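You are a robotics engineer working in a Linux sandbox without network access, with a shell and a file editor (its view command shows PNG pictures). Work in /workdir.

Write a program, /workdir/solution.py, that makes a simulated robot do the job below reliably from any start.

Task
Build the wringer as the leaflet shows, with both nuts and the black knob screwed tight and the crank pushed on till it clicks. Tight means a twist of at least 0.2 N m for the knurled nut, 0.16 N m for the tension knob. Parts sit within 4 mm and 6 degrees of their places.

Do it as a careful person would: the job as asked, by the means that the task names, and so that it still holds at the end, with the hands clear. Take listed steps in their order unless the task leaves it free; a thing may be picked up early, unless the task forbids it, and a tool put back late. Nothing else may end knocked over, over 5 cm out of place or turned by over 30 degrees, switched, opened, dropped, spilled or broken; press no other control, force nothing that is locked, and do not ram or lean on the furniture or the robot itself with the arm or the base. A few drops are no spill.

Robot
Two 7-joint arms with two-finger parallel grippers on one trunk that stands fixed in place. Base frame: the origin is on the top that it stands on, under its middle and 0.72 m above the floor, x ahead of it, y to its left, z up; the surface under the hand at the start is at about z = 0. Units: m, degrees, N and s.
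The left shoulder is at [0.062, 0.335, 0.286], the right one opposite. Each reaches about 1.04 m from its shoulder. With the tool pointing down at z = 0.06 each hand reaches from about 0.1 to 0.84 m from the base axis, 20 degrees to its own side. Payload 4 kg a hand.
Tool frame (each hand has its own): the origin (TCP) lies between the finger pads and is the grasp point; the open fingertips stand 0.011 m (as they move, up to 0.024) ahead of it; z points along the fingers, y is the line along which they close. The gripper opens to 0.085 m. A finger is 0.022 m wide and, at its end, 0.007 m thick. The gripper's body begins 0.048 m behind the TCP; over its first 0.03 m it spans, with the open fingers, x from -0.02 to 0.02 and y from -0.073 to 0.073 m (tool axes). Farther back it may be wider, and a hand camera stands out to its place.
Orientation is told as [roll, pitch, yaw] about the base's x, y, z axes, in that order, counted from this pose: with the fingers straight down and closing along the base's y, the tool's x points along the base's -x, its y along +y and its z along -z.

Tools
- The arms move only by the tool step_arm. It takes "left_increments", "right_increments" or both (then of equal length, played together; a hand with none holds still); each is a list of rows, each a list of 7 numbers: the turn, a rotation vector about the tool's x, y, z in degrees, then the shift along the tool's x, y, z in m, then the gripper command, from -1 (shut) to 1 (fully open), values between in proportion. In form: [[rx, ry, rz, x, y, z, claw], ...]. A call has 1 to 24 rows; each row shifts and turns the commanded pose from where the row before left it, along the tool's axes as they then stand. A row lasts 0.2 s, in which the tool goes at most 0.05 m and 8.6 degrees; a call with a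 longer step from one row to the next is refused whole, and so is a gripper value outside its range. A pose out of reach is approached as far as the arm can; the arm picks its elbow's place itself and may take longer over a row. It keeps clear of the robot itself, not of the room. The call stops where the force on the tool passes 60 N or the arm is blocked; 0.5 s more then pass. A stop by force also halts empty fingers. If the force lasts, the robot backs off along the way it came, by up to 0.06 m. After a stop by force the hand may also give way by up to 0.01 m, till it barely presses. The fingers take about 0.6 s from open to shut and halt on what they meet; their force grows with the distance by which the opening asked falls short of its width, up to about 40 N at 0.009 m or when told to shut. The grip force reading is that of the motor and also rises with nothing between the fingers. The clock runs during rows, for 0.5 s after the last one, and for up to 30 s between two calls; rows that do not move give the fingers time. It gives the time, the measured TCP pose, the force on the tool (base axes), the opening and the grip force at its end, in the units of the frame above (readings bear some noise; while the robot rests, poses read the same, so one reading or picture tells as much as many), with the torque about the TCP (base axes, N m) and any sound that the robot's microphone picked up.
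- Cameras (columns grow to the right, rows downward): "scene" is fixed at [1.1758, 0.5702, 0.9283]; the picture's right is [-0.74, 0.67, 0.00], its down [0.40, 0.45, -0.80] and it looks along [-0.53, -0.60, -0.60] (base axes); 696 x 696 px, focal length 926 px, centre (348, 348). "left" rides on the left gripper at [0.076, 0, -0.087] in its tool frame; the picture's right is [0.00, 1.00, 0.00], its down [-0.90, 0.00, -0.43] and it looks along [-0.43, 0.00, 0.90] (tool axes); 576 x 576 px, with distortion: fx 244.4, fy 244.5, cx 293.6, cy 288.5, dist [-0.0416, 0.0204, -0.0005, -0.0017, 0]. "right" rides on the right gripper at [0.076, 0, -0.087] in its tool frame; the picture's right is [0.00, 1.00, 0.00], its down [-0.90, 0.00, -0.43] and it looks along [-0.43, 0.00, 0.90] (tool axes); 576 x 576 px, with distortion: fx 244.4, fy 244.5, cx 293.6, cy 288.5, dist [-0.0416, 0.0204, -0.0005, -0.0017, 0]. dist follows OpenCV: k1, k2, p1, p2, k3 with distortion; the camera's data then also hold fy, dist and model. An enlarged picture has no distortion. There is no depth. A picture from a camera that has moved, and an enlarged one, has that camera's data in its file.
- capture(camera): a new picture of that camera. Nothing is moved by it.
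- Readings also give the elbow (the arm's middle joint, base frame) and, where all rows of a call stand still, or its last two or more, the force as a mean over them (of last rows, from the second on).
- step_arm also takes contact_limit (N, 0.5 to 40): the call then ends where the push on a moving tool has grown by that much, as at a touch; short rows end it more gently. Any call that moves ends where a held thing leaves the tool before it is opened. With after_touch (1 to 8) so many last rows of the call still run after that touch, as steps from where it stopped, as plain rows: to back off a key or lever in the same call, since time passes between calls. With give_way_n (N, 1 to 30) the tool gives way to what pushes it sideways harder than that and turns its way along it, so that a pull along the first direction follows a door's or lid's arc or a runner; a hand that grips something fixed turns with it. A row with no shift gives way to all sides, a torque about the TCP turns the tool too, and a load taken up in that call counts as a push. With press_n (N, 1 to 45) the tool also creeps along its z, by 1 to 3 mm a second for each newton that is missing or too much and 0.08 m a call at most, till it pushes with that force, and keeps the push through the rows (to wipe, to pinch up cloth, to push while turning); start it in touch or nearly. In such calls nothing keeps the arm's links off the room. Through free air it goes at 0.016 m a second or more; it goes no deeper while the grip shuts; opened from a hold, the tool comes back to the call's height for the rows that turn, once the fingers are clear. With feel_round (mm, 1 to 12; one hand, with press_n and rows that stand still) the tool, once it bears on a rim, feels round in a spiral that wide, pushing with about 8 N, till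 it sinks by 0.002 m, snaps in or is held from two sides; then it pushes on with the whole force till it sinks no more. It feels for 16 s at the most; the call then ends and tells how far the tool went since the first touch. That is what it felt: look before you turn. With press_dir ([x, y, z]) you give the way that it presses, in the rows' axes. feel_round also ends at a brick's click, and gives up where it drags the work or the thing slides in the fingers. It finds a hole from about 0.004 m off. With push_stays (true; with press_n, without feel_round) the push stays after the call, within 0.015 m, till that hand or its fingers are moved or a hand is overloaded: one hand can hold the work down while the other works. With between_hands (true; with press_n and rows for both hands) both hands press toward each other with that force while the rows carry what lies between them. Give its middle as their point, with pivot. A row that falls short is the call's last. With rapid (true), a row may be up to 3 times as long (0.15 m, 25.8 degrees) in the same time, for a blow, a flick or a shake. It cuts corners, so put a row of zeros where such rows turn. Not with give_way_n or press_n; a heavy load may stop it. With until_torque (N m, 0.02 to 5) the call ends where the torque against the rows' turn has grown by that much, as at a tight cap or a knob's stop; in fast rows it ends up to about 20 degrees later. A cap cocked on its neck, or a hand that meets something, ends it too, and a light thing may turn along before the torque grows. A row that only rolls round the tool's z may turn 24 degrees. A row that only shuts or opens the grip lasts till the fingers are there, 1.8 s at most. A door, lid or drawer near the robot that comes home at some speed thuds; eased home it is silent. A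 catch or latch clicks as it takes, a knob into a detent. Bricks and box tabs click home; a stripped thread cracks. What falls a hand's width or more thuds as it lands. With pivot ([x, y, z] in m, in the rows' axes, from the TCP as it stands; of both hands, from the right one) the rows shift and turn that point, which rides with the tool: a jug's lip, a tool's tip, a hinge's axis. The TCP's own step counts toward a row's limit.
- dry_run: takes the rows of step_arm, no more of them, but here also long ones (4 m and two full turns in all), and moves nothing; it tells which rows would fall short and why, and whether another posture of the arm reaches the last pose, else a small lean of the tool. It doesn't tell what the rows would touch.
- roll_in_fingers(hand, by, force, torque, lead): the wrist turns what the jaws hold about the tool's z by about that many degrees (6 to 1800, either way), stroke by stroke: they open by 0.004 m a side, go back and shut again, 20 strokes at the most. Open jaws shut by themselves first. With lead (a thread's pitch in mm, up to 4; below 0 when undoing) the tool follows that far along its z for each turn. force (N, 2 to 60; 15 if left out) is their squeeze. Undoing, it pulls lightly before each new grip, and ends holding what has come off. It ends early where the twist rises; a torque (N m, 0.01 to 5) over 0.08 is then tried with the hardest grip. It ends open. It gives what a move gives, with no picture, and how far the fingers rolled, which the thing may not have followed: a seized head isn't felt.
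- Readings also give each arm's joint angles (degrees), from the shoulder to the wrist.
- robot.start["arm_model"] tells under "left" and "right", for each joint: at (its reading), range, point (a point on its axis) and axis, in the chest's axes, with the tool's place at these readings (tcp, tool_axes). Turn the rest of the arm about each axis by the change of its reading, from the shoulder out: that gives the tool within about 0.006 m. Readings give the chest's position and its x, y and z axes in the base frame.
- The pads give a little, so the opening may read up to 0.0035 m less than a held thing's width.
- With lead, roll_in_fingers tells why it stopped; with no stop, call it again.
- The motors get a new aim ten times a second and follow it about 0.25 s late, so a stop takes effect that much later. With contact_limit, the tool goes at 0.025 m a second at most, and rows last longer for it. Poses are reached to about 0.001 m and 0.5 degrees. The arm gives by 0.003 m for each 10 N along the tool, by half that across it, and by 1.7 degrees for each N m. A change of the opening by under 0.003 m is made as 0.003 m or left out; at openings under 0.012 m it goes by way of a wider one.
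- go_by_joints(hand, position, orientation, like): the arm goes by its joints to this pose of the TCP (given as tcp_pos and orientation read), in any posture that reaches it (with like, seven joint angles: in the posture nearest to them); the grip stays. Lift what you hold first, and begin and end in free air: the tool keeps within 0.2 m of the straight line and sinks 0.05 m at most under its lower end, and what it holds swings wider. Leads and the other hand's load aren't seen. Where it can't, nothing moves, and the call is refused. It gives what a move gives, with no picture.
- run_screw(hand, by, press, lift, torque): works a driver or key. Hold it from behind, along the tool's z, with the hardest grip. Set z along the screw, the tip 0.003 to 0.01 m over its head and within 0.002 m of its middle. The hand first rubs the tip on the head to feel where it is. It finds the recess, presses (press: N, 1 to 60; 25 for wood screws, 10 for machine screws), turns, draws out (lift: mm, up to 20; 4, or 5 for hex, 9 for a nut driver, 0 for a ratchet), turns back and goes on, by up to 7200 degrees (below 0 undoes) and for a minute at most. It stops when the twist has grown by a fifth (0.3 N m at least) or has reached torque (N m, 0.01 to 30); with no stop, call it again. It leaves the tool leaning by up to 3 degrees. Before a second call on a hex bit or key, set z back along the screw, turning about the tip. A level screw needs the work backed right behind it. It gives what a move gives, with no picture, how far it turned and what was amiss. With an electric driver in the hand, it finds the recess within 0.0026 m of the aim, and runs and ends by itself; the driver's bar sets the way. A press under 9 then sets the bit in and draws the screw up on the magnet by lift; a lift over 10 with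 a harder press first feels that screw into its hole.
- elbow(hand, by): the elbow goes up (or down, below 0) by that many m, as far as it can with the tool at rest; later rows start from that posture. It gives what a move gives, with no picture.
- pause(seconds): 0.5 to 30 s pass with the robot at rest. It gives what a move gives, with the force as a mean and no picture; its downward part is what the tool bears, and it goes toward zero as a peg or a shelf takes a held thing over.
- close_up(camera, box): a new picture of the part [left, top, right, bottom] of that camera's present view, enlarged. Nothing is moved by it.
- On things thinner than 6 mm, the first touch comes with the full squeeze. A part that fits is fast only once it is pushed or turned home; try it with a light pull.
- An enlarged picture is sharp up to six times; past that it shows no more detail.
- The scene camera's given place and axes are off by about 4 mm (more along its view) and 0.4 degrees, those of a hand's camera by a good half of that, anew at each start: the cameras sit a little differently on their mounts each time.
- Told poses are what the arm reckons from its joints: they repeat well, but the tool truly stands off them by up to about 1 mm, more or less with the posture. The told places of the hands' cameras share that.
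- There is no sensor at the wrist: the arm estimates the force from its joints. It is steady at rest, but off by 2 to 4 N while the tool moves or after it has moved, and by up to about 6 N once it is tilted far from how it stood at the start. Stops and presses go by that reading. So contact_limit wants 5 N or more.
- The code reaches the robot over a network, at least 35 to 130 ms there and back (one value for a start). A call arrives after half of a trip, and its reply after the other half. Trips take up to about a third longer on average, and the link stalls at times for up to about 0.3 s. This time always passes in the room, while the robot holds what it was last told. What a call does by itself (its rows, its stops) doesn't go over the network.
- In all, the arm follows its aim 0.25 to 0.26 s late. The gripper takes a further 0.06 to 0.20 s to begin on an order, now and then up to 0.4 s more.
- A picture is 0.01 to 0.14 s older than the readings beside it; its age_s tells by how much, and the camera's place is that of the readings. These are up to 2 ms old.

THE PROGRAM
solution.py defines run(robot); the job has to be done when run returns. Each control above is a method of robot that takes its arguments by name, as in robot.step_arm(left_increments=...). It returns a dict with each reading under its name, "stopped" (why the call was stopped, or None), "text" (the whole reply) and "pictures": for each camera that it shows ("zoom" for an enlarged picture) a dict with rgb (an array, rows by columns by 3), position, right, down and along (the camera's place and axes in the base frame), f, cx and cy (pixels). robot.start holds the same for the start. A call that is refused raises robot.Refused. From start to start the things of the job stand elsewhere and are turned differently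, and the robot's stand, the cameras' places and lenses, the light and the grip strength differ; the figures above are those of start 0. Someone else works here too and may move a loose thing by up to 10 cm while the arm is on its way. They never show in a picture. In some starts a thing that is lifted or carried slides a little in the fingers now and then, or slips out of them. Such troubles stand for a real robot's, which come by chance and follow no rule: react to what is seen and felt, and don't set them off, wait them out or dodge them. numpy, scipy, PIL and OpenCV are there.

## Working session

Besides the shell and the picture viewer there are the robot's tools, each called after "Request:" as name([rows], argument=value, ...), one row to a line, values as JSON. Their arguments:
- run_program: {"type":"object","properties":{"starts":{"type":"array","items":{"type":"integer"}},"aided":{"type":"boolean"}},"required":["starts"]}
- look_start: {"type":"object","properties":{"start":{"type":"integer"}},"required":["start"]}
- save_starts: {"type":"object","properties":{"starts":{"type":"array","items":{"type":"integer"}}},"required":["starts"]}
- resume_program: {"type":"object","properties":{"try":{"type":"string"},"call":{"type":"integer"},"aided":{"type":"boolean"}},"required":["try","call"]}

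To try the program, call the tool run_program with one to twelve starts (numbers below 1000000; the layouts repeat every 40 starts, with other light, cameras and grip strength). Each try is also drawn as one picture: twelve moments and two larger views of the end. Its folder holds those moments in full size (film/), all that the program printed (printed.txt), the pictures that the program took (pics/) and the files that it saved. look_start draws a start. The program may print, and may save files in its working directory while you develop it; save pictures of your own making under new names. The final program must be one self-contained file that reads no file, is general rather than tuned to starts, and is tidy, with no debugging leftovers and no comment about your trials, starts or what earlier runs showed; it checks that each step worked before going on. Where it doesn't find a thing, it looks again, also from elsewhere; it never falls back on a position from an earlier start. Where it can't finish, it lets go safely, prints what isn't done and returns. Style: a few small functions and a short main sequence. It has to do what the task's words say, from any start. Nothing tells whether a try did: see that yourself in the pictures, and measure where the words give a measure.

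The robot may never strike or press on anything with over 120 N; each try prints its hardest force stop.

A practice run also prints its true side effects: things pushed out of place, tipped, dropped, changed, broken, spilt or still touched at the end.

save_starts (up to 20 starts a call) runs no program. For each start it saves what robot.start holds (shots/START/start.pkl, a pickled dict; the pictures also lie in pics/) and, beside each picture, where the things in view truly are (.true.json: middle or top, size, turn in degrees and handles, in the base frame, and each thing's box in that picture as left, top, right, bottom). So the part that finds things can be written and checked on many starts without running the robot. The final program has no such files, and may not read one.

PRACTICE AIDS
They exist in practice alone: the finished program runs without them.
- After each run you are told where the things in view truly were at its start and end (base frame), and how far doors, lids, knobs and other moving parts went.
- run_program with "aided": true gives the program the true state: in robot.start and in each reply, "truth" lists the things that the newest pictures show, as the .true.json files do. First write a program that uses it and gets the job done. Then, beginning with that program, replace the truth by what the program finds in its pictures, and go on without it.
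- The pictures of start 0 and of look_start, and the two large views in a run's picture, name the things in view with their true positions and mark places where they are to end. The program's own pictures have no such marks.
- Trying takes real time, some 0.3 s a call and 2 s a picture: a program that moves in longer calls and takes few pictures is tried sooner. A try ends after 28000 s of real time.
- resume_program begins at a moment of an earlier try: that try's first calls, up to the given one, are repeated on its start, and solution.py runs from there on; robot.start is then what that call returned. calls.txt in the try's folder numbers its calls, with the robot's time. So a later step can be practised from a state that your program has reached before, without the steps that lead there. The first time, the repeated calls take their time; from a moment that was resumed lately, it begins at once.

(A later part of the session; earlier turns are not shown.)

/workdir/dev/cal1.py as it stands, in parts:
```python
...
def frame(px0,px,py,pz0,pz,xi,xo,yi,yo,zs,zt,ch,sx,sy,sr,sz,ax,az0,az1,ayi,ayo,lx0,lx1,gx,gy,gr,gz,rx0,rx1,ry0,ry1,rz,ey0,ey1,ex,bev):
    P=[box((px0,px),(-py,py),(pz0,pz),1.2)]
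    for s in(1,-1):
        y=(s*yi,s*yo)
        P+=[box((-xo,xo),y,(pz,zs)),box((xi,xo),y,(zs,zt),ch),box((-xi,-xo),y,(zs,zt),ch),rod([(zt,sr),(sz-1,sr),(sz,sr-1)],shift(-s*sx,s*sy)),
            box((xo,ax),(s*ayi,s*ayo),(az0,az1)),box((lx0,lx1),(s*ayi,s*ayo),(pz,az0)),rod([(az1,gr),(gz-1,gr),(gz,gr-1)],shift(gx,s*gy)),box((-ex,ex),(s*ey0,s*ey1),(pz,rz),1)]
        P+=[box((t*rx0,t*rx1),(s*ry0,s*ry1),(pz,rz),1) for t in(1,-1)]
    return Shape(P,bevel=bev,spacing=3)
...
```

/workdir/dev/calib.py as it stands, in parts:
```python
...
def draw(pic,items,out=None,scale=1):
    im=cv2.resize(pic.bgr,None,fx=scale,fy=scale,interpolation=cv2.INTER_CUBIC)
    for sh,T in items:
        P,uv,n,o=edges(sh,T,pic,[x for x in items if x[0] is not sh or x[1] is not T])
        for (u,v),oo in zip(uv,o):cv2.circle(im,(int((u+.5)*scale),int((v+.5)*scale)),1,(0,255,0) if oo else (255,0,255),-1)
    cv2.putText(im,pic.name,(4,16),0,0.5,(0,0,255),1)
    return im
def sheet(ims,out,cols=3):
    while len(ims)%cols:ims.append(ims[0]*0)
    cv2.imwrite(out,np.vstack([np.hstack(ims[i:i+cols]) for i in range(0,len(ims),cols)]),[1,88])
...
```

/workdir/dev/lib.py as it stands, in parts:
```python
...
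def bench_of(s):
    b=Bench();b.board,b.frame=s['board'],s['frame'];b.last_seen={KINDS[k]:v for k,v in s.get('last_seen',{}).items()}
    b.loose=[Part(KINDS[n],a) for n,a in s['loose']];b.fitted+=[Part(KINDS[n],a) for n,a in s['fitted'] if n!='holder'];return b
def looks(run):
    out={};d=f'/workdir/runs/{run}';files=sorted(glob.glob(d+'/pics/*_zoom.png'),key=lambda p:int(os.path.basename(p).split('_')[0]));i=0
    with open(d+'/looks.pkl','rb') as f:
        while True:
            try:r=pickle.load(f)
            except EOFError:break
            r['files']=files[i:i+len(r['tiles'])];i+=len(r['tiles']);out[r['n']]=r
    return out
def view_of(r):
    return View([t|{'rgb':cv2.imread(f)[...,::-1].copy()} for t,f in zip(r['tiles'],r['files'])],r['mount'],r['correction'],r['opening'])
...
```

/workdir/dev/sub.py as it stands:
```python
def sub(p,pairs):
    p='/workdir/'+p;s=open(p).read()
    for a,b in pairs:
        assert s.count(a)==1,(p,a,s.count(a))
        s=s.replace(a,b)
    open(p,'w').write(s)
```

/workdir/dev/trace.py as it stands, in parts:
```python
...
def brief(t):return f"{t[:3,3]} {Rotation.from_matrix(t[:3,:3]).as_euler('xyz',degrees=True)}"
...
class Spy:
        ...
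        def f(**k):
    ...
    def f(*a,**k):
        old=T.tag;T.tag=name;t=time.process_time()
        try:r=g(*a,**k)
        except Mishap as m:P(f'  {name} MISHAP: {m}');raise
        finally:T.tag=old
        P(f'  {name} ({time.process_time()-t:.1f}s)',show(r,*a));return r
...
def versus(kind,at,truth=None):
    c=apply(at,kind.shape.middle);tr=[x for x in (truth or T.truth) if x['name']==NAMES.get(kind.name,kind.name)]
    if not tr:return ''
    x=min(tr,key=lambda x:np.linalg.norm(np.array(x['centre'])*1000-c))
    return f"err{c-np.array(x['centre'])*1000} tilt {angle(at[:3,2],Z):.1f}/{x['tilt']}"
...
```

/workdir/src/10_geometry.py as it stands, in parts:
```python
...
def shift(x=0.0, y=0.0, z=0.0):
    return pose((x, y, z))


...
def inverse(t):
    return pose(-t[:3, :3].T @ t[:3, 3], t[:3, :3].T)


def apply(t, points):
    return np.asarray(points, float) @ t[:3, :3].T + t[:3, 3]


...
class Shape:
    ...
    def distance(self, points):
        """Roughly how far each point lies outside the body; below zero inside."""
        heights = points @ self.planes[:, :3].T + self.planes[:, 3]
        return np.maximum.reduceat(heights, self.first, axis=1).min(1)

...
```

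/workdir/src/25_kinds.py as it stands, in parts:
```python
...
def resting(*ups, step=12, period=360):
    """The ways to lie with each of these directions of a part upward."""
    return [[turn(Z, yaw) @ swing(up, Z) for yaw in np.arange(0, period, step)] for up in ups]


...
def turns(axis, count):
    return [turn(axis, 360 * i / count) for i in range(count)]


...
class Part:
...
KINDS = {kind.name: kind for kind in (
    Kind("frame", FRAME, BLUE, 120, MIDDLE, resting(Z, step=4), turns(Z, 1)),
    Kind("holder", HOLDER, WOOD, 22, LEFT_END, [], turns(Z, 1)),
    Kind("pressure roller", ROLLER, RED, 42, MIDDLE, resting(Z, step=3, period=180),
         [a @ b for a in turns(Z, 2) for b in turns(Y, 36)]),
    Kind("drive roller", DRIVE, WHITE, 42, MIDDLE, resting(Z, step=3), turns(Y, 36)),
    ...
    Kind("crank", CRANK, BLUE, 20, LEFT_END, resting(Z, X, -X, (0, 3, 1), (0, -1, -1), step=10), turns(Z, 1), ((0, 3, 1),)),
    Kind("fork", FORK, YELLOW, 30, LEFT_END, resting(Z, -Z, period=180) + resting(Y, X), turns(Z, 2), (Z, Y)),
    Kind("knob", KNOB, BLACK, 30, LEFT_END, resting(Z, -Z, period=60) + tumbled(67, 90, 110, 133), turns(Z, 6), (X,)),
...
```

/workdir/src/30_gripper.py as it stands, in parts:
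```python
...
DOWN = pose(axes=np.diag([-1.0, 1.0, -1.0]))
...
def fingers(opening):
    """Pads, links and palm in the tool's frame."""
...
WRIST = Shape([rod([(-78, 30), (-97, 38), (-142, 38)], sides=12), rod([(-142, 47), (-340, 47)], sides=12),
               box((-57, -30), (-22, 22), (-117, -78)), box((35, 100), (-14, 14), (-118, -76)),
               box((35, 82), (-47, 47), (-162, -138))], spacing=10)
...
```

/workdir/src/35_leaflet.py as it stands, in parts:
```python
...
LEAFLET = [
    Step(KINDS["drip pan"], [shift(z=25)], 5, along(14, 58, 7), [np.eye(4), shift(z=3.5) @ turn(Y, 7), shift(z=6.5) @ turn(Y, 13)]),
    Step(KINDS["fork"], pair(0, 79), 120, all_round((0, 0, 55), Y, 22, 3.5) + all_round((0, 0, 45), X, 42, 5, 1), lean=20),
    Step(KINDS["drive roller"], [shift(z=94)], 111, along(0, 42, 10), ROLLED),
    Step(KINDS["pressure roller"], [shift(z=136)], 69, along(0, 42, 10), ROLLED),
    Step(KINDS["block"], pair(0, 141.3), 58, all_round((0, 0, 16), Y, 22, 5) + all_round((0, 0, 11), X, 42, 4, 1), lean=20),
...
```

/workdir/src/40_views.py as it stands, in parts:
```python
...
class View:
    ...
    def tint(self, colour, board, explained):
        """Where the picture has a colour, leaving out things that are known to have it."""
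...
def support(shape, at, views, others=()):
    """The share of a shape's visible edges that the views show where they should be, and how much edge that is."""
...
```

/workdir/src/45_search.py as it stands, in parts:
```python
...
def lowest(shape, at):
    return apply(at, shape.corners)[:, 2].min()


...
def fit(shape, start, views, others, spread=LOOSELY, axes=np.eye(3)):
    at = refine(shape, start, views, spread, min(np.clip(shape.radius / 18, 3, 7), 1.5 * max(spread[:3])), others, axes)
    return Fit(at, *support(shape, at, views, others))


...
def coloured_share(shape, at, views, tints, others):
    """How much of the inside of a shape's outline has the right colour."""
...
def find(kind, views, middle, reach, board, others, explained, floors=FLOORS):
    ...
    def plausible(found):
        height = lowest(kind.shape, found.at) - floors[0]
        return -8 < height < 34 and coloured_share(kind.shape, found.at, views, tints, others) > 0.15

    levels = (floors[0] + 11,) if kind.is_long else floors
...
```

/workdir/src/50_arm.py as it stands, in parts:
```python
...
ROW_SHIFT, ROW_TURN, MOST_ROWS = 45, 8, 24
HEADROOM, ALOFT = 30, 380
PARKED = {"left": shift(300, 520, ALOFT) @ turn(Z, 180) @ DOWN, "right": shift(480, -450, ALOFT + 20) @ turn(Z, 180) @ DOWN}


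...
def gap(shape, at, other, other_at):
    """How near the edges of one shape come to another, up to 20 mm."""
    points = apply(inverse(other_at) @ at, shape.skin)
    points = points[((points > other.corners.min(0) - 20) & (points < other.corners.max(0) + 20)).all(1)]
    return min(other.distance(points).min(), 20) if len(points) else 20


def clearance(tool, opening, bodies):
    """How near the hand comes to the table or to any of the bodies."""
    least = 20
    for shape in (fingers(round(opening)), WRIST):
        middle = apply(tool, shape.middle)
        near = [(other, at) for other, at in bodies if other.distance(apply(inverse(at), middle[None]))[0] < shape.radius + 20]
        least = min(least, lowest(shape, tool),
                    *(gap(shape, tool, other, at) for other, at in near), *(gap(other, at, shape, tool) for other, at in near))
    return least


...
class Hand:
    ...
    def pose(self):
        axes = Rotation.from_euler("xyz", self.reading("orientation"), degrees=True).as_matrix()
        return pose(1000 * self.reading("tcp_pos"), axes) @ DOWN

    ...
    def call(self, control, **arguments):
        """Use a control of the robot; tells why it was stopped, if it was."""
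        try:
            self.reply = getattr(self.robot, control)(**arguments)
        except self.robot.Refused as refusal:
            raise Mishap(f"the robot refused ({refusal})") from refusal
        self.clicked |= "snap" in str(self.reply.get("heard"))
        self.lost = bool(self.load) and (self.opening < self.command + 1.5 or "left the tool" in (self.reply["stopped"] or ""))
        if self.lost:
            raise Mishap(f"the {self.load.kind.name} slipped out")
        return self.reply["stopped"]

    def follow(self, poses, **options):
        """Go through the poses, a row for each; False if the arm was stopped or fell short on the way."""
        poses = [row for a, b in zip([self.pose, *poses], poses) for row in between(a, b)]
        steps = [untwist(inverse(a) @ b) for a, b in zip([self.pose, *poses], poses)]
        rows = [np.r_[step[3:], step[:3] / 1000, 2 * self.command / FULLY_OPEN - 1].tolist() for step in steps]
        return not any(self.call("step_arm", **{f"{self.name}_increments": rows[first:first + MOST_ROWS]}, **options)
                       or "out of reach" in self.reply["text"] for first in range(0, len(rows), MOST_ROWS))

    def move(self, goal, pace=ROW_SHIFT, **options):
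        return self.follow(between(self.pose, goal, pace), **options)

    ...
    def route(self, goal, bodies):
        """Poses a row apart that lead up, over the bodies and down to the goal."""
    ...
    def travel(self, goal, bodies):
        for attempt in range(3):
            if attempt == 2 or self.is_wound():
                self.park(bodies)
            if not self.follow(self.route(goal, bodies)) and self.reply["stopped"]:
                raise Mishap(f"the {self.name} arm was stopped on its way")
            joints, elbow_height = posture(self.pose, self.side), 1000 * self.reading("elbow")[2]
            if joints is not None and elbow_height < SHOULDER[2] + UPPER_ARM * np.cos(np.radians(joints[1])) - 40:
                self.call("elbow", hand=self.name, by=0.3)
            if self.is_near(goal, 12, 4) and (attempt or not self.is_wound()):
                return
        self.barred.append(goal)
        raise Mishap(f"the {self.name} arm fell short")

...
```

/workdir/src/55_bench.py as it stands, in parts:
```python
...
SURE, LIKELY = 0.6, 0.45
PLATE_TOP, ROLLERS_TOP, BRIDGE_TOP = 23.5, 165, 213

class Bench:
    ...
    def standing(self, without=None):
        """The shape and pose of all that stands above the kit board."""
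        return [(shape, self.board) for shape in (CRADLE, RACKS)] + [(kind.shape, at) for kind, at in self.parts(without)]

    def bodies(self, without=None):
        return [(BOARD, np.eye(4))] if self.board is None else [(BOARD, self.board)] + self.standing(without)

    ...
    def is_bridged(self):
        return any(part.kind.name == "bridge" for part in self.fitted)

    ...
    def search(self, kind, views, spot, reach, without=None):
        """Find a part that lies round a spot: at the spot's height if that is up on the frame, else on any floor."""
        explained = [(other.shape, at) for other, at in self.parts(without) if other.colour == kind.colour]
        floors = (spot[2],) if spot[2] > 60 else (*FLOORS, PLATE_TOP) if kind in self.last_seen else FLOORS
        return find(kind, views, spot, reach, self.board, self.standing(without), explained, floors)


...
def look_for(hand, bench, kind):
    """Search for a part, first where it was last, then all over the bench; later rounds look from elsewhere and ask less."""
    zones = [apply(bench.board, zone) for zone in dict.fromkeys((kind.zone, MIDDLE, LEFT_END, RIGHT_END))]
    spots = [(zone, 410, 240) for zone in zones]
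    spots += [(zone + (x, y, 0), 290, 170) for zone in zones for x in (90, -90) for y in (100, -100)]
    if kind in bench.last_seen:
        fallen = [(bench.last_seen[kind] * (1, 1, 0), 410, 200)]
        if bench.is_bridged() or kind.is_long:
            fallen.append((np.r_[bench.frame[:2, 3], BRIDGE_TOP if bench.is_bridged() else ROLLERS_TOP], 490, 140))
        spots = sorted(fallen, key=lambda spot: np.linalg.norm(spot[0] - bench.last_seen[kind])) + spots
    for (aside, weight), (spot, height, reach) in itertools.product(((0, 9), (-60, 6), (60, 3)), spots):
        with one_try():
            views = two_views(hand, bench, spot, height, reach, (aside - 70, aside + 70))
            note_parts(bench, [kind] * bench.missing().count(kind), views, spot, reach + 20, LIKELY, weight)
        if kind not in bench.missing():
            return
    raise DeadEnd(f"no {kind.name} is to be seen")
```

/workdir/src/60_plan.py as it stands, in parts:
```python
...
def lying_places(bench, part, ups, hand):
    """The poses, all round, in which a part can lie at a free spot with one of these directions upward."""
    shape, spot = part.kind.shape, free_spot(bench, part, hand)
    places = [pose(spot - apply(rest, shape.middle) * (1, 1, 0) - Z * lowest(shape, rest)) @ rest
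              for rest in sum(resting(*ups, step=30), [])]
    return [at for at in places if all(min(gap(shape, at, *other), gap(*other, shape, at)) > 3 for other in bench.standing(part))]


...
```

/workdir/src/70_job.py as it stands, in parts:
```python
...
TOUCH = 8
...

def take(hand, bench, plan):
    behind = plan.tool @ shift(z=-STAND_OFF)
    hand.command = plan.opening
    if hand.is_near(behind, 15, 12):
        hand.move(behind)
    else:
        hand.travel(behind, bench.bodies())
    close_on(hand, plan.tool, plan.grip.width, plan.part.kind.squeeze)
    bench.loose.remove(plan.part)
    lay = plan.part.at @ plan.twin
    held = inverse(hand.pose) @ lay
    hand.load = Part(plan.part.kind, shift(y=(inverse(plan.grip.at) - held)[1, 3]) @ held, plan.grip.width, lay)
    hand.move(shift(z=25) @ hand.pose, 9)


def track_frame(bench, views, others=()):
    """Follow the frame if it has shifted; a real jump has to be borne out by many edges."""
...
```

```bash
cd /workdir && sed -n '/== STEP 2 /,/== STEP 3 /p' runs/037_start64027/log.txt | cut -c1-200 | grep -v 'deliver (' | tail -26; cat > dev/t_seen.py <<'EOF'
exec(open('/workdir/dev/lib.py').read())
import collections
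TODO=[(s,seat) for s in LEAFLET for seat in s.seats]
def one(d):
    run=os.path.basename(os.path.dirname(d));L=looks(run);out=[];ns=[];step=None
    for l in open(os.path.dirname(d)+'/log.txt'):
        if l.startswith('== STEP'):step=l.split()[2]
        m=re.match(r'   look #(\d+) seen_near',l)
        if m:ns.append(int(m[1]))
        m=re.match(r'  seen_near \(\S+\) ([a-z ]+) (\S+)/(\d+) OFF (\S+) vs seat \[([^\]]*)\] \[([^\]]*)\] ?(err\[([^\]]*)\])?',l)
        if m:
            rs=[L[n] for n in (ns[-2:] if len(ns)>2 else ns[-1:])];ns=[]
            if step=='stow' or any(len(r['files'])!=len(r['tiles']) for r in rs):continue
            b=bench_of(rs[-1]['state']);st,seat=TODO[int(step)]
            if len(b.fitted)-1!=int(step):continue
            at=b.frame@seat@pose(np.array(m[5].split(),float),Rotation.from_euler('xyz',np.array(m[6].split(),float),degrees=True).as_matrix())
            e=np.linalg.norm(np.array(m[8].split(),float)) if m[8] else -1;views=[view_of(r) for r in rs];others=b.standing()
            good=e<(8 if m[1]!='crank' else 20) and float(m[4])<st.slack
            if not good:at=fit(st.kind.shape,b.frame@seat,views,others,(2,2,2,3,3,3)).at
            tints=[v.tint(st.kind.colour,b.board,[]) for v in views]
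            out.append((m[1],good,*support(st.kind.shape,at,views,others),coloured_share(st.kind.shape,at,views,tints,others),len(views),run,rs[-1]['n'],float(m[4]),round(e)))
        if 'seen_near MISHAP' in l:ns=[]
    return out
import multiprocessing as mp
R=sum(mp.Pool(2).map(one,sorted(glob.glob('/workdir/runs/0[23]*/looks.pkl')),1),[]);pickle.dump(R,open('/tmp/seen.pkl','wb'))
for k in dict.fromkeys(r[0] for r in R):
    g=np.array([r[2:6] for r in R if r[0]==k and r[1]]);print(k,len(g),'share',np.sort(g[:,0])[:4].round(2).tolist(),'colour',np.percentile(g[:,2],(0,5,25,50)).round(2).tolist(),'two views',(g[:,3]>1).sum())
    for r in R:
        if r[0]==k and not r[1]:print(f'      not there: {r[2]:.2f}/{r[3]:.0f} colour {r[4]:.2f}',*r[5:])
EOF
OMP_NUM_THREADS=1 python3 dev/t_seen.py
```

```text
    shaken 0.91->0.91/66
  inspect (0.6s) [409.2  49.6   9.3] [ 0.   0.  90.2] err[0.2 0.6 0.3] tilt 0.0/0
  choose (0.1s) fork cost 0.4 seats True w 22 open 39 lean 5/5 part [409.2  49.6   9.3] [ 0.   0.  90.2] goal [  0. 125.  79.] [0. 0. 0.]
   [231] 393.4 step_ r [1] p[408.4  57.4 154.1] o[0.0, -4.9, -89.5] F[-1.3, 1.6, 1.2] w38.9 j[ 41  40 -16  79  15  66  30]   
   [232] 396.2 step_ r {'right_increments': 6, 'contact_limit': 8} p[409.3  52.6  97. ] o[0.0, -4.9, -89.9] F[-1.0, -0.7, 3.2] w38.9 j[ 41  44 -15  84  16  58  29]   
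   [233] 397.6 step_ r {'right_increments': 4, 'contact_limit': 8} p[409.5  51.6  85.1] o[0.0, -4.9, -89.9] F[-0.9, -0.6, 0.7] w38.9 j[ 41  45 -15  84  16  57  29]   
   [234] 398.7 step_ r [1] p[409.5  51.4  84.9] o[0.0, -4.9, -89.9] F[-0.6, -1.1, 1.3] w22.1 j[ 41  45 -15  84  16  57  29]   
   [235] 399.9 step_ r [3] p[410.1  51.2 110.6] o[0.0, -4.9, -89.9] F[1.5, 0.6, 0.9] w22.1 j[ 40  43 -16  83  16  60  29]   
  take (0.0s) held-vs-plan [-0.  -0.  -0.1] [-0.  -0.1 -0.1]
   [236] 404.6 step_ r [21] p[ 349.7 -204.   298.1] o[0.4, -4.9, -179.7] F[-1.8, -0.7, 2.2] w22.1 j[ 24   6   2 102  -2  77 -21]   
   look #47 sight f=627 calls 237..
    shaken 0.89->0.89/26
  track_frame (0.1s) 0.66/16 [ 348.6 -329.7   -0. ] [-0.   0.   0.2]
  sight (0.1s) held change (tool axes) [ 0.  -0.   0.4] [-0.2  0.2 -0.2] seated [ 350.2 -204.8  154.9] [-179.8    5.1   -0.1] err[-0.2  0.7  0.1] tilt 0.6/1
   [238] 406.1 step_ r {'right_increments': 3, 'contact_limit': 8} p[ 351.3 -201.1  280.7] o[0.0, -5.3, 179.9] F[-0.5, 0.6, -0.4] w22.1 j[ 24   7   2 104  -2  74 -21]   
   [239] 407.5 step_ r {'right_increments': 24, 'contact_limit': 8} p[ 351.2 -201.2  274.9] o[0.0, -5.3, 179.9] F[-0.4, 0.8, 3.7] w22.1 j[ 24   7   2 105  -2  72 -21] STOP stopped in row 4 (right hand
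  DEV OFF SEAT [ 1.2  3.6 -0. ] short 119.97133895908145
  slide_in (0.0s) SHORT 0.0 off [  1.    3.6 120. ]
   [240] 408.9 step_ r [1] p[ 351.2 -201.2  274.9] o[0.0, -5.3, 179.9] F[-0.2, 0.6, 3.2] w30.4 j[ 24   7   2 105  -2  72 -21]   
   [241] 411.1 step_ r {'right_increments': 5, 'contact_limit': 15} p[ 354.  -201.   314.9] o[0.0, -5.3, 179.9] F[-1.6, -1.4, 2.3] w30.4 j[ 23   6   2  99  -2  80 -21]   
   [242] 412.2 step_ r [3] p[ 355.1 -202.1  435.2] o[-0.1, -5.1, 179.8] F[-2.1, -2.3, 3.8] w30.4 j[ 23   5   2  78  -2 102 -22]   
   look #48 seen_near f=1445 calls 243..
  seen_near (0.1s) fork 0.88/21 OFF 0.9 vs seat [0.5 0.5 0.5] [0.2 0.1 0.2] err[-1.2  0.7  0.5] tilt 0.2/0
  is_seated (0.1s) 
  stow_knob (2.5s) 
== STEP 3 drive roller call 243 wall 619 cpu 134
drip pan 31 share [0.3, 0.62, 0.73, 0.79] colour [0.0, 0.0, 0.0, 0.0] two views 3
      not there: 0.61/45 colour 0.86 2 036_start59002 17 7.5 1
      not there: 0.44/45 colour 0.83 2 036_start63038 13 16.2 3
fork 61 share [0.81, 0.82, 0.83, 0.83] colour [0.31, 0.43, 0.63, 0.74] two views 0
      not there: 0.18/54 colour 0.01 2 037_start64027 20 9.2 82
      not there: 0.17/56 colour 0.00 2 037_start65002 25 9.1 161
drive roller 27 share [0.67, 0.77, 0.8, 0.81] colour [0.0, 0.11, 0.43, 0.71] two views 0
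      not there: 0.37/65 colour 0.71 2 036_start58027 28 27.1 35
      not there: 0.27/65 colour 0.72 2 036_start59002 35 61.6 1
      not there: 0.28/64 colour 0.67 2 036_start60014 29 25.3 34
      not there: 0.24/65 colour 0.76 2 036_start61021 25 56.6 2
      not there: 0.27/64 colour 0.65 2 036_start62033 27 28.3 35
      not there: 0.83/65 colour 0.58 2 037_start64027 54 8.7 1
      not there: 0.70/66 colour 0.57 2 037_start64027 60 7.5 1
      not there: 0.84/64 colour 0.59 2 037_start64027 66 9.2 1
      not there: 0.82/65 colour 0.57 2 037_start64027 72 9.3 1
      not there: 0.82/65 colour 0.57 2 037_start64027 78 9.1 1
      not there: 0.76/65 colour 0.59 2 037_start64027 84 6.7 2
      not there: 0.81/65 colour 0.58 2 037_start64027 90 7.1 1
      not there: 0.79/65 colour 0.57 2 037_start64027 96 7.3 2
      not there: 0.67/65 colour 0.60 2 037_start64027 104 8.6 19
      not there: 0.26/65 colour 0.76 2 037_start65002 45 57.6 2
      not there: 0.21/65 colour 0.80 2 037_start67021 26 60.7 1
      not there: 0.26/66 colour 0.72 2 037_start68033 27 17.0 30
pressure roller 27 share [0.64, 0.75, 0.79, 0.8] colour [0.4, 0.42, 0.57, 0.72] two views 0
      not there: 0.33/62 colour 0.37 2 037_start64027 116 9.2 17
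      not there: 0.80/61 colour 0.51 2 037_start64027 126 9.4 1
      not there: 0.73/61 colour 0.54 2 037_start64027 132 5.8 2
      not there: 0.70/61 colour 0.53 2 037_start64027 138 15.1 1
      not there: 0.71/61 colour 0.53 2 037_start64027 144 4.9 3
      not there: 0.62/62 colour 0.50 2 037_start64027 150 9.6 1
      not there: 0.81/62 colour 0.49 2 037_start64027 156 9.6 1
      not there: 0.51/63 colour 0.45 2 037_start65002 55 11.7 2
      not there: 0.43/62 colour 0.36 2 037_start67021 36 17.6 15
      not there: 0.53/62 colour 0.38 2 037_start69038 29 9.4 15
block 51 share [0.78, 0.8, 0.8, 0.8] colour [0.05, 0.67, 0.96, 0.99] two views 0
      not there: 0.26/50 colour 0.56 2 036_start59002 49 13.8 67
      not there: 0.22/48 colour 0.55 2 036_start61021 63 16.5 68
      not there: 0.85/50 colour 0.98 2 037_start64027 166 9.5 0
      not there: 0.42/55 colour 0.45 2 037_start65002 65 9.9 147
      not there: 0.33/52 colour 0.34 2 037_start68033 47 8.2 241
buffer 48 share [0.76, 0.85, 0.86, 0.87] colour [0.32, 0.41, 0.93, 0.95] two views 0
      not there: 0.21/43 colour 0.00 2 036_start59002 109 9.1 178
      not there: 0.34/39 colour 0.26 2 036_start63038 47 26.0 1
      not there: 0.21/43 colour 0.06 2 037_start66014 49 11.2 29
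      not there: 0.22/43 colour 0.01 2 037_start68033 67 9.9 241
      not there: 0.35/42 colour 0.41 2 037_start69038 55 7.0 22
bar 23 share [0.32, 0.76, 0.78, 0.8] colour [0.09, 0.96, 1.0, 1.0] two views 1
      not there: 0.21/51 colour 0.15 2 027_start33015 84 59.4 87
      not there: 0.62/50 colour 0.96 2 036_start59002 132 12.6 1
      not there: 0.60/49 colour 0.93 2 036_start63038 61 15.2 1
      not there: 0.61/51 colour 0.93 2 037_start65002 97 15.0 5
bridge 22 share [0.8, 0.81, 0.83, 0.83] colour [0.0, 0.0, 0.0, 0.0] two views 0
      not there: 0.23/57 colour 0.48 2 036_start59002 142 16.2 261
nut 42 share [0.25, 0.3, 0.32, 0.32] colour [0.11, 0.2, 0.67, 0.81] two views 1
      not there: 0.37/42 colour 0.29 2 037_start65002 116 11.6 2
      not there: 0.26/42 colour 0.13 2 037_start68033 104 5.7 15
      not there: 0.30/42 colour 0.13 2 037_start69038 83 6.8 24
knob 20 share [0.14, 0.16, 0.17, 0.2] colour [0.02, 0.15, 0.24, 0.26] two views 0
      not there: 0.07/47 colour 0.06 2 037_start65002 131 19.4 30
      not there: 0.08/47 colour 0.03 2 037_start68033 125 16.3 23
feed board 19 share [0.41, 0.85, 0.85, 0.86] colour [0.26, 0.31, 0.49, 0.6] two views 1
      not there: 0.34/51 colour 0.91 2 036_start63038 92 17.1 1
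crank 19 share [0.84, 0.84, 0.85, 0.86] colour [0.26, 0.28, 0.43, 0.48] two views 0
```

```bash
cd /workdir && cat > /tmp/f.py <<'EOF'
exec(open('/workdir/dev/lib.py').read())
L=looks('037_start64027')
for n in range(36,58):
    r=L[n];print(n,r['tag'],[(x['name'][:9],(np.array(x['centre'])*1000).round().astype(int).tolist(),x['tilt']) for x in r['truth'] if 'fork' in x['name'] or 'drive' in x['name']])
sheet([draw(view_of(L[n]),[],f"{n} {L[n]['tag']}",size=450) for n in (38,39,40,41,42,43,44,51)],cols=4)
EOF
OMP_NUM_THREADS=1 python3 /tmp/f.py; sed -n '/== STEP 2 /,/== STEP 3 /p' runs/037_start64027/log.txt | cut -c1-190 | grep -v 'deliver (' | head -48
```

```text
36 sight [('drive rol', [491, -321, 30], 90), ('bearing f', [378, -488, 30], 90), ('bearing f', [348, -455, 249], 0)]
37 seen_near [('drive rol', [491, -321, 30], 90), ('bearing f', [378, -488, 30], 90), ('bearing f', [350, -455, 109], 0)]
38 inspect [('drive rol', [491, -321, 30], 90), ('bearing f', [378, -488, 30], 90), ('bearing f', [350, -455, 109], 0)]
39 inspect [('drive rol', [491, -321, 30], 90), ('bearing f', [378, -488, 30], 90), ('bearing f', [350, -455, 109], 0)]
40 sight [('drive rol', [491, -321, 30], 90), ('bearing f', [405, 49, 49], 90), ('bearing f', [352, -500, 30], 80)]
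41 sight [('drive rol', [491, -321, 30], 90), ('bearing f', [409, 50, 45], 90), ('bearing f', [352, -500, 30], 80)]
42 inspect [('drive rol', [491, -321, 30], 90), ('bearing f', [409, 51, 20], 90), ('bearing f', [352, -500, 30], 80)]
43 inspect [('drive rol', [491, -321, 30], 90), ('bearing f', [409, 51, 20], 90), ('bearing f', [352, -500, 30], 80)]
44 sight [('drive rol', [491, -321, 30], 90), ('bearing f', [409, 51, 61], 0), ('bearing f', [352, -500, 30], 80)]
45 inspect [('drive rol', [491, -321, 30], 90), ('bearing f', [409, 49, 39], 0), ('bearing f', [352, -500, 30], 80)]
46 inspect [('drive rol', [491, -321, 30], 90), ('bearing f', [409, 49, 39], 0), ('bearing f', [352, -500, 30], 80)]
47 sight [('drive rol', [491, -321, 30], 90), ('bearing f', [348, -205, 252], 1), ('bearing f', [352, -500, 30], 80)]
48 seen_near [('drive rol', [491, -321, 30], 90), ('bearing f', [350, -205, 109], 0), ('bearing f', [352, -500, 30], 80)]
49 inspect [('drive rol', [491, -321, 30], 90), ('bearing f', [350, -205, 109], 0), ('bearing f', [352, -500, 30], 80)]
50 inspect [('drive rol', [491, -321, 30], 90), ('bearing f', [350, -205, 109], 0), ('bearing f', [352, -500, 30], 80)]
51 sight [('drive rol', [349, -322, 227], 90), ('bearing f', [350, -205, 109], 0), ('bearing f', [352, -500, 30], 80)]
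52 seen_near [('drive rol', [351, -321, 90], 88), ('bearing f', [350, -205, 109], 1), ('bearing f', [352, -500, 30], 80)]
53 seen_near [('drive rol', [351, -321, 90], 88), ('bearing f', [350, -205, 109], 1), ('bearing f', [352, -500, 30], 80)]
54 seen_near [('drive rol', [351, -321, 90], 88), ('bearing f', [350, -205, 109], 1), ('bearing f', [352, -500, 30], 80)]
55 inspect [('drive rol', [351, -321, 90], 88), ('bearing f', [350, -205, 109], 1), ('bearing f', [352, -500, 30], 80)]
56 inspect [('drive rol', [351, -321, 90], 88), ('bearing f', [350, -205, 109], 1), ('bearing f', [352, -500, 30], 80)]
57 sight [('drive rol', [349, -321, 227], 90), ('bearing f', [350, -205, 109], 0), ('bearing f', [352, -500, 30], 80)]
== STEP 2 fork call 181 wall 445 cpu 92
  choose (13.2s) fork cost 39.8 seats False w 60.0 open 77.0 lean 13/15 part [ 406.5 -494.7   21.6] [ 89.3  -1.8 -95.9] goal [ 35.6 395.3  20. ] [90.  -0.  59.7]
   [182] 302.8 step_ r [20] p[ 432.9 -538.6  138.5] o[0.9, -13.1, 83.7] F[-1.5, 2.1, 2.0] w85.1 j[ -6  39  50  99 -40  70 -25]   
   look #38 inspect f=1088 calls 183..
   [184] 305.9 step_ r [12] p[ 374.3 -523.1  105.1] o[0.9, -13.3, 84.1] F[0.3, -0.8, 2.9] w85.1 j[ -7  37  50 112 -42  62 -16]   
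   look #39 inspect f=963 calls 185..
    shaken 0.46->0.46/62
  find (5.4s) fork none
  inspect (8.3s) [ 408.3 -494.    24.9] [-89.7  -5.5  84.4] err[ 0.4 -3.1 -4.9] tilt 89.7/90
  choose (11.9s) fork cost 39.8 seats False w 60.0 open 77.0 lean 21/21 part [ 408.3 -494.    24.9] [-89.7  -5.5  84.4] goal [ 44.2 404.7  21.9] [ -89.7   -5.5 -144.8]
   [186] 327.2 step_ r [1] p[ 374.9 -533.1  105.4] o[0.0, -20.5, 84.3] F[-1.7, 0.9, 1.8] w77.2 j[-15  40  46 108 -44  69 -12]   
   [187] 330.2 step_ r {'right_increments': 6, 'contact_limit': 8} p[ 376.3 -513.6   49.7] o[0.7, -20.5, 84.1] F[0.7, -0.5, 2.8] w77.2 j[-16  46  42 112 -49  62  -8]   
   [188] 331.5 step_ r {'right_increments': 4, 'contact_limit': 8} p[ 377.5 -508.6   39.3] o[0.0, -20.6, 84.4] F[-2.3, 0.9, 3.5] w77.2 j[-16  46  41 113 -51  60  -6]   
   [189] 333.0 step_ r [1] p[ 377.6 -508.7   39.3] o[0.0, -20.5, 84.4] F[-2.4, 0.8, 3.5] w60.1 j[-16  46  41 113 -51  60  -6]   
   [190] 334.1 step_ r [3] p[ 377.4 -508.9   64. ] o[0.0, -20.5, 84.5] F[-1.2, 0.4, 1.9] w60.1 j[-14  44  44 112 -49  63  -8]   
  take (0.0s) held-vs-plan [ 0.5 -0.1  0.3] [-0.3 -0.   0.1]
   [191] 339.5 step_ r [24] p[410.5 -80.9 228.5] o[3.1, -12.3, -177.8] F[0.4, -0.4, 2.2] w60.1 j[ 45  30  20  84 -12  80 -21]  HEARD thud 
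   [192] 341.9 step_ r [9] p[421.8  61.1  58.5] o[-0.2, -20.4, -144.5] F[-0.3, -0.7, 1.0] w60.1 j[ 49  60  10  59 -11  82  -4]   
   look #40 sight f=778 calls 193..
    shaken 0.30->0.90/31
  track_frame (0.1s) 0.00/1 [ 348.5 -330.1    0. ] [0.  0.  0.3]
  sight (0.9s) held change (tool axes) [-5.4 -0.1 -3. ] [  0.3 -29.7   0.2] seated [419.8  58.5  41.1] [179.7  -9.2  35.7] err[-0.9 -0.3 -0. ] tilt 90.1/90
   [197] 344.4 step_ r {'right_increments': 4, 'contact_limit': 8} p[420.6  58.4  63.9] o[0.4, 9.2, -144.3] F[-0.1, 0.9, 2.7] w60.1 j[ 65  42  26  99 -26  36  10]   
   look #41 sight f=951 calls 198..
    shaken 0.91->0.91/31
  track_frame (0.1s) 0.00/1 [ 348.5 -330.1    0. ] [0.  0.  0.3]
  sight (0.6s) held change (tool axes) [ 0.  -0.1  0. ] [-0.2  0.1 -0.3] seated [419.9  58.3  41.1] [179.9  -9.1  35.4] err[ 0.1  0.3 -0.1] tilt 89.4/90
   [202] 346.4 step_ r {'right_increments': 3, 'contact_limit': 8} p[418.8  57.7  46.5] o[0.5, 8.9, -144.3] F[-0.6, -0.3, 0.4] w60.1 j[ 64  44  24  99 -27  33  10]   
   [203] 347.5 step_ r {'right_increments': 3, 'contact_limit': 8} p[420.3  59.1  40.8] o[0.1, 9.0, -145.0] F[-2.7, -1.9, 4.9] w60.1 j[ 64  45  24  99 -28  33  10]   
  slide_in (0.0s) SHORT -0.3 off [ 0.4  0.8 -0.3]
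   [204] 349.1 step_ r [1] p[420.3  59.   40.7] o[0.0, 8.9, -144.9] F[-2.0, -1.1, 1.0] w68.0 j[ 63  45  24  99 -28  33  10]   
   [205] 351.3 step_ r {'right_increments': 5, 'contact_limit': 15} p[415.4  55.5  78.7] o[-0.1, 9.0, -144.9] F[-0.3, -0.4, 2.6] w68.0 j[ 65  40  26  99 -25  37   8]   
   [206] 352.0 step_ r [1] p[415.2  54.4 102.9] o[-0.1, 9.2, -145.0] F[-0.6, -0.2, -0.7] w68.0 j[ 66  38  27  98 -23  40   7]   
  choose (0.6s) fork cost 24.5 seats False w 42 open 59 lean 45/45 part [391.4  75.7  21.7] [ -89.7   -5.6 -144.9] goal [ 61.5 380.2   9. ] [  0.   -0.  -90.3]
   [207] 357.8 step_ r [22] p[520.5  12.5 107.5] o[-7.9, 44.6, -60.4] F[-1.4, -0.5, 3.7] w73.9 j[  9  61 -16  62 -28  78 115]   
   look #42 inspect f=1210 calls 208..
   [209] 359.8 step_ r [7] p[454.6  -4.   88.6] o[-7.9, 44.6, -60.4] F[-3.1, 1.3, 4.0] w73.9 j[  6  56 -18  81 -29  66 120]   
   look #43 inspect f=1067 calls 210..
    shaken 0.90->0.90/71
  inspect (0.8s) [391.9  75.4  19.6] [ -90.     0.  -145.1] err[ 0.  -0.2 -0.4] tilt 90.0/90
  choose (0.5s) fork cost 24.9 seats False w 42 open 59 lean 45/45 part [391.9  75.4  19.6] [ -90.     0.  -145.1] goal [ 61.5 380.2   9. ] [  0.   -0.  -90.3]
   [211] 362.4 step_ r [1] p[450.8  -8.1  86.6] o[0.0, 44.7, -55.4] F[-2.3, 0.3, 3.8] w59.1 j[  4  54 -21  87 -30  59 127]   
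   [212] 365.3 step_ r {'right_increments': 6, 'contact_limit': 8} p[425.3  26.3  45.1] o[-0.2, 44.7, -54.9] F[-2.0, -0.9, 1.9] w59.1 j[  7  58 -21  90 -33  52 129]   
   [213] 366.7 step_ r {'right_increments': 4, 'contact_limit': 8} p[422.   32.   36.2] o[0.4, 45.3, -55.0] F[-2.2, 1.3, 2.9] w59.1 j[  7  59 -22  91 -34  50 130]   
   [214] 368.3 step_ r [1] p[422.4  31.8  36.4] o[0.4, 45.3, -55.0] F[-1.7, 1.0, 3.5] w41.9 j[  7  59 -22  91 -34  50 130]   
   [215] 369.5 step_ r [3] p[422.4  31.4  62.2] o[0.4, 45.2, -54.9] F[-1.7, 0.6, 2.7] w41.9 j[  7  56 -22  91 -33  52 128]   
  take (0.0s) held-vs-plan [0.9 0.2 0.3] [ 0.3 -0.3  0.1]
   [216] 374.8 step_ r [24] p[425.3  49.3  96.1] o[-13.3, -41.7, -164.2] F[-1.8, -1.1, 2.6] w41.9 j[ 37  69  14  44 -35 107 -15]   
```

View /tmp/m.jpg

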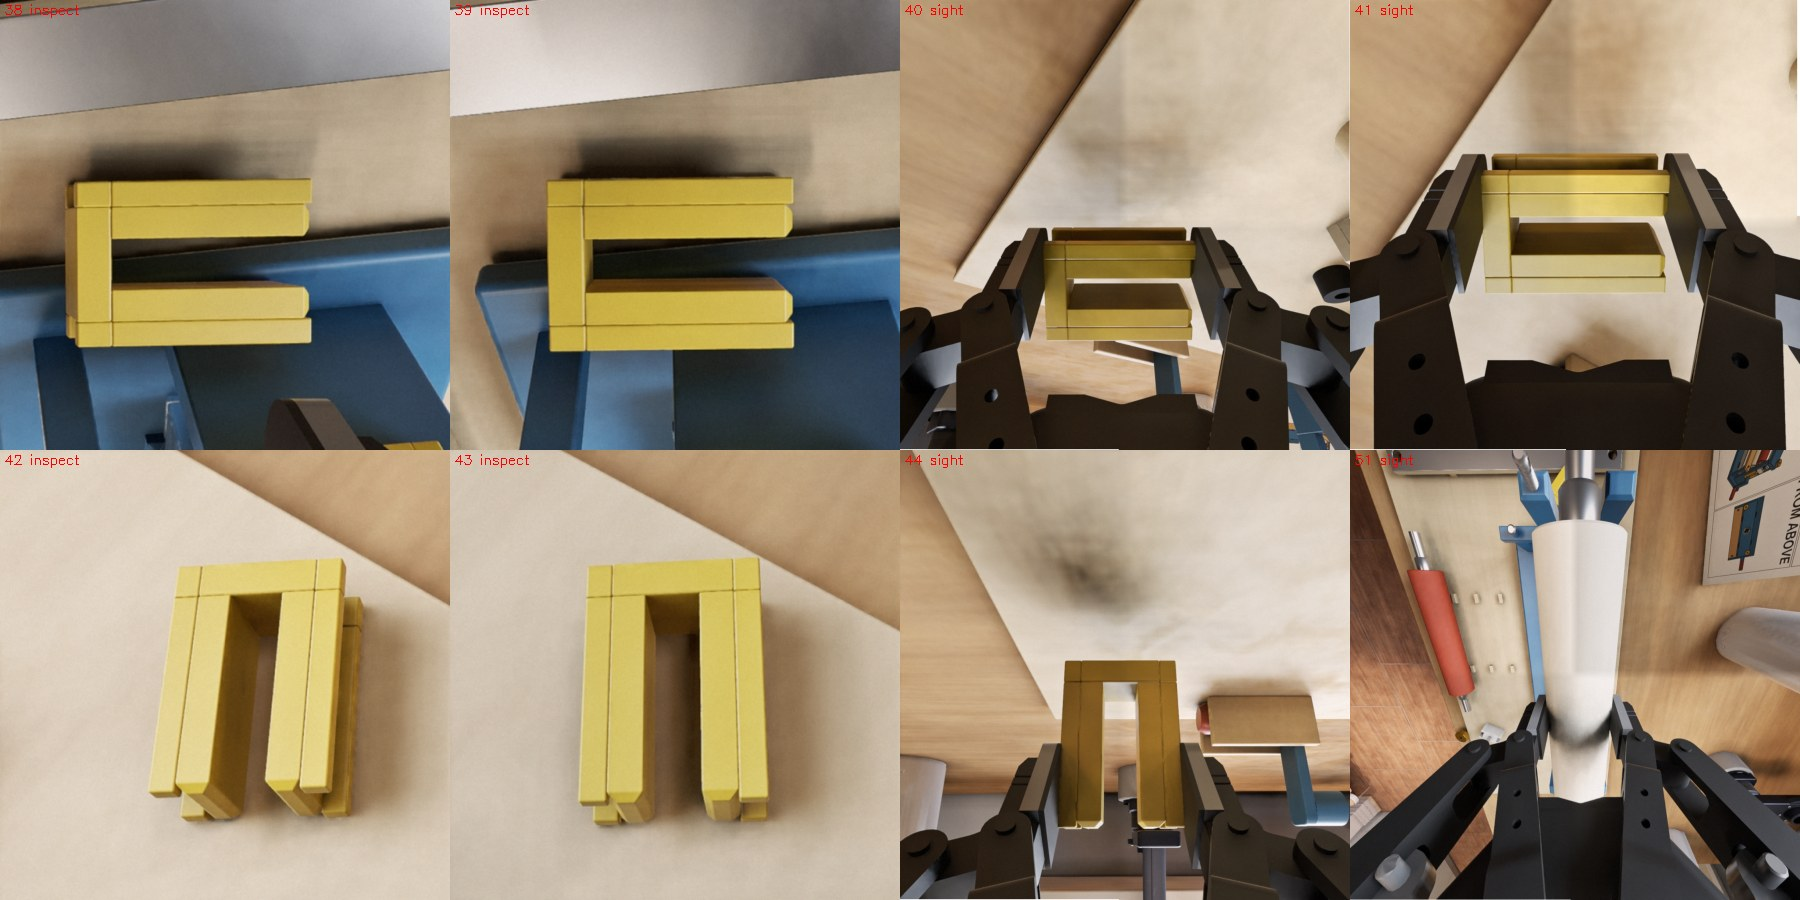

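```bash
cd /workdir && cat > /tmp/e.py <<'EOF'
exec(open('/workdir/dev/sub.py').read())
sub('src/25_kinds.py',[('''resting(Z, -Z, period=180) + resting(Y, X), turns(Z, 2), (Z, Y)),''','''resting(Z, -Z, period=180) + resting(Y, X, 2 * Y + X, 2 * Y - X), turns(Z, 2), (Z, Y)),''')])
sub('src/45_search.py',[
('''        height = lowest(kind.shape, found.at) - floors[0]
        return -8 < height < 34 and coloured_share(kind.shape, found.at, views, tints, others) > 0.15
''','''        on_a_floor = floors[0] - 8 < lowest(kind.shape, found.at) < floors[:2][-1] + 25
        return on_a_floor and coloured_share(kind.shape, found.at, views, tints, others) > 0.15
''')])
sub('src/50_arm.py',[
('''            if not self.follow(self.route(goal, bodies)) and self.reply["stopped"]:
''','''            if not self.follow(self.route(goal, bodies)) and SLIP not in (self.reply["stopped"] or SLIP):
'''),
('''"left the tool" in (self.reply["stopped"] or ""))''','''SLIP in (self.reply["stopped"] or ""))'''),
('''HEADROOM, ALOFT = 30, 380
''','''HEADROOM, ALOFT = 30, 380
SLIP = "the held thing left the tool"
'''),
('''def clearance(tool, opening, bodies):
    """How near the hand comes to the table or to any of the bodies."""
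    least = 20
    for shape in (fingers(round(opening)), WRIST):
        middle = apply(tool, shape.middle)
        near = [(other, at) for other, at in bodies if other.distance(apply(inverse(at), middle[None]))[0] < shape.radius + 20]
        least = min(least, lowest(shape, tool),
                    *(gap(shape, tool, other, at) for other, at in near), *(gap(other, at, shape, tool) for other, at in near))
    return least
''','''def room_round(shape, place, bodies):
    """How near a shape comes to any of the bodies, up to 20 mm."""
    middle = apply(place, shape.middle)
    near = [(other, at) for other, at in bodies if other.distance(apply(inverse(at), middle[None]))[0] < shape.radius + 20]
    return min((min(gap(shape, place, *body), gap(*body, shape, place)) for body in near), default=20)


def clearance(tool, opening, bodies):
    """How near the hand comes to the table or to any of the bodies."""
    return min(min(lowest(shape, tool), room_round(shape, tool, bodies)) for shape in (fingers(round(opening)), WRIST))
''')])
sub('src/60_plan.py',[('''if all(min(gap(shape, at, *other), gap(*other, shape, at)) > 3 for other in bench.standing(part))]''','''if room_round(shape, at, bench.standing(part)) > 3]''')])
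sub('src/55_bench.py',[
('23.5, 165, 213','23.5, 157, 213'),
('''(spot[2],) if spot[2] > 60''','''(spot[2], spot[2] + 20) if spot[2] > 60'''),
('''        fallen = [(bench.last_seen[kind] * (1, 1, 0), 410, 200)]
        if bench.is_bridged() or kind.is_long:
            fallen.append((np.r_[bench.frame[:2, 3], BRIDGE_TOP if bench.is_bridged() else ROLLERS_TOP], 490, 140))
''','''        top = np.r_[bench.frame[:2, 3], BRIDGE_TOP if bench.is_bridged() else ROLLERS_TOP]
        fallen = [(bench.last_seen[kind] * (1, 1, 0), 410, 200), (top, 490, 140)]
''')])
sub('src/70_job.py',[
('''def take(hand, bench, plan):''','''def step_aside(hand, bodies):
    """Move sideways if the hand or its load would brush against the bodies on the way up."""
    def room(aside):
        tools = [pose(aside + rise * Z) @ hand.pose for rise in range(0, 200, 15)]
        return min(min(clearance(tool, load.width, bodies), room_round(load.kind.shape, tool @ load.at, bodies)) for tool in tools)

    load, asides = hand.load, [0 * X] + [far * way[:3, 0] for far in (10, 20) for way in turns(Z, 8)]
    if room(asides[0]) < 8:
        aside = max(asides, key=lambda aside: min(room(aside), 12) - np.linalg.norm(aside) / 10)
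        hand.move(pose(aside) @ hand.pose, 5, contact_limit=TOUCH)


def take(hand, bench, plan):'''),
('''    hand.move(shift(z=25) @ hand.pose, 9)
''','''    hand.move(shift(z=25) @ hand.pose, 9)
    if not plan.part.kind.is_long and (np.abs(apply(inverse(bench.frame), lay[:3, 3])) < (150, 230, 90)).all():
        step_aside(hand, bench.standing())
''')])
EOF
python3 /tmp/e.py; awk 'length>132{print FILENAME": "FNR": "length}' src/*.py; grep -h 'left the tool' runs/03[0-7]*/log.txt | sed 's/.*STOP//' | cut -c1-80 | sed 's/row [0-9]*/row N/' | sort | uniq -c
cat > /tmp/g.py <<'EOF'
exec(open('/workdir/dev/lib.py').read())
def show(k,f,r):print(k,f and f'{f.share:.2f}/{f.amount:.0f} w{f.weight:.0f} {brief(f.at)} {versus(KINDS[k],f.at,r["truth"])}',f'{time.time()-t:.0f}s')
L=looks('037_start64027')
for n in (23,29,38):
    r=L[n+1];b=bench_of(L[24]['state']);views=[view_of(L[n]),view_of(r)];t=time.time()
    show('fork',b.search(KINDS['fork'],views,np.array([370,-480,0.]),120),r)
class H:pass
h=H();h.pose=pose(np.array([377.4,-508.9,64]),Rotation.from_euler('xyz',[0,-20.5,84.5],degrees=True).as_matrix())@DOWN
h.load=Part(KINDS['fork'],L[40]['load'][1],60);h.move=lambda g,*a,**k:print('aside',(g-h.pose)[:3,3]);t=time.time()
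step_aside(h,bench_of(L[40]['state']).standing());print(time.time()-t)
L=looks('037_start66014')
for n in (48,50,52):
    r=L[n+1];b=bench_of(L[53]['state']);views=[view_of(L[n]),view_of(r)];t=time.time()
    show('buffer',b.search(KINDS['buffer'],views,np.r_[b.frame[:2,3],ROLLERS_TOP],160),r)
EOF
OMP_NUM_THREADS=1 python3 /tmp/g.py; for r in 65002 68033 69038; do sed -n '/== STEP 11/,$p' runs/037_start$r/log.txt | grep -B2 '^  find' | grep -v '^   \[\|^--' | cut -c1-140; done
```

```text
      2  stopped in row N (right hand): the held thing left the tool; the commanded pos
      5  stopped in row N (right hand): the held thing left the tool; the commanded pose
fork 0.82/53 w25 [ 407.6 -490.6   27.9] [-90.1 -35.3  83.9] err[-0.3  0.6 -2.1] tilt 90.0/90 3s
fork 0.78/65 w28 [ 406.9 -490.    28.6] [ 89.3  35.  -96.1] err[-0.9  1.  -1.1] tilt 89.4/90 4s
fork 0.92/57 w33 [ 408.7 -490.4   30.4] [ 90.1  35.5 -95.8] err[0.8 0.7 0.4] tilt 90.0/90 5s
aside [-14.1 -14.1   0. ]
0.8249139785766602
buffer 0.93/39 w23 [ 399.3 -280.7  156.7] [-19.3  -4.1   2.2] err[-0.3 -1.1  1.2] tilt 19.7/160 1s
buffer 0.92/40 w23 [ 399.2 -280.6  156.4] [  4.2  19.4 118.5] err[-0.5 -1.   0.9] tilt 19.8/160 1s
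buffer 0.92/40 w23 [ 399.6 -280.4  156.2] [-19.2  -3.    6.1] err[-0.1 -0.8  0.7] tilt 19.4/160 2s
   look #120 look_for f=741 calls 665..
  find (1.1s) nut 0.82/39 [ 379.8 -251.7  223.9] [ 5.2 58.5 67.7] err[ 0.9 -0.1  2.8] tilt 58.6/59
   look #135 look_for f=741 calls 734..
  find (1.7s) knob 0.82/59 [ 401.3 -375.5  213.8] [ 27.7 -59.9  57.9] err[-0.  -0.1  1.1] tilt 63.6/63
   look #108 look_for f=720 calls 582..
  find (1.5s) nut 0.79/40 [ 327.5 -213.1  225.4] [ -90.    -0.  -148.3] err[ 1.4 -0.4 -0.6] tilt 90.0/90
   look #113 look_for f=724 calls 603..
  find (1.6s) nut 0.82/39 [ 323.6 -217.2  225.4] [  0.2 -90.  120.1] err[ 1.3  0.4 -0.6] tilt 90.0/90
   look #129 look_for f=729 calls 670..
  find (2.6s) knob 0.79/60 [ 352.8 -335.6  212.9] [  2.1 -62.8 -91.2] err[ 1.4 -0.1  0.4] tilt 62.8/63
   look #87 look_for f=709 calls 475..
  find (1.5s) nut 0.75/37 [ 383.5 -258.3  226.7] [122.8  88.  105.3] err[-1.4  0.4  0.6] tilt 91.1/90
```

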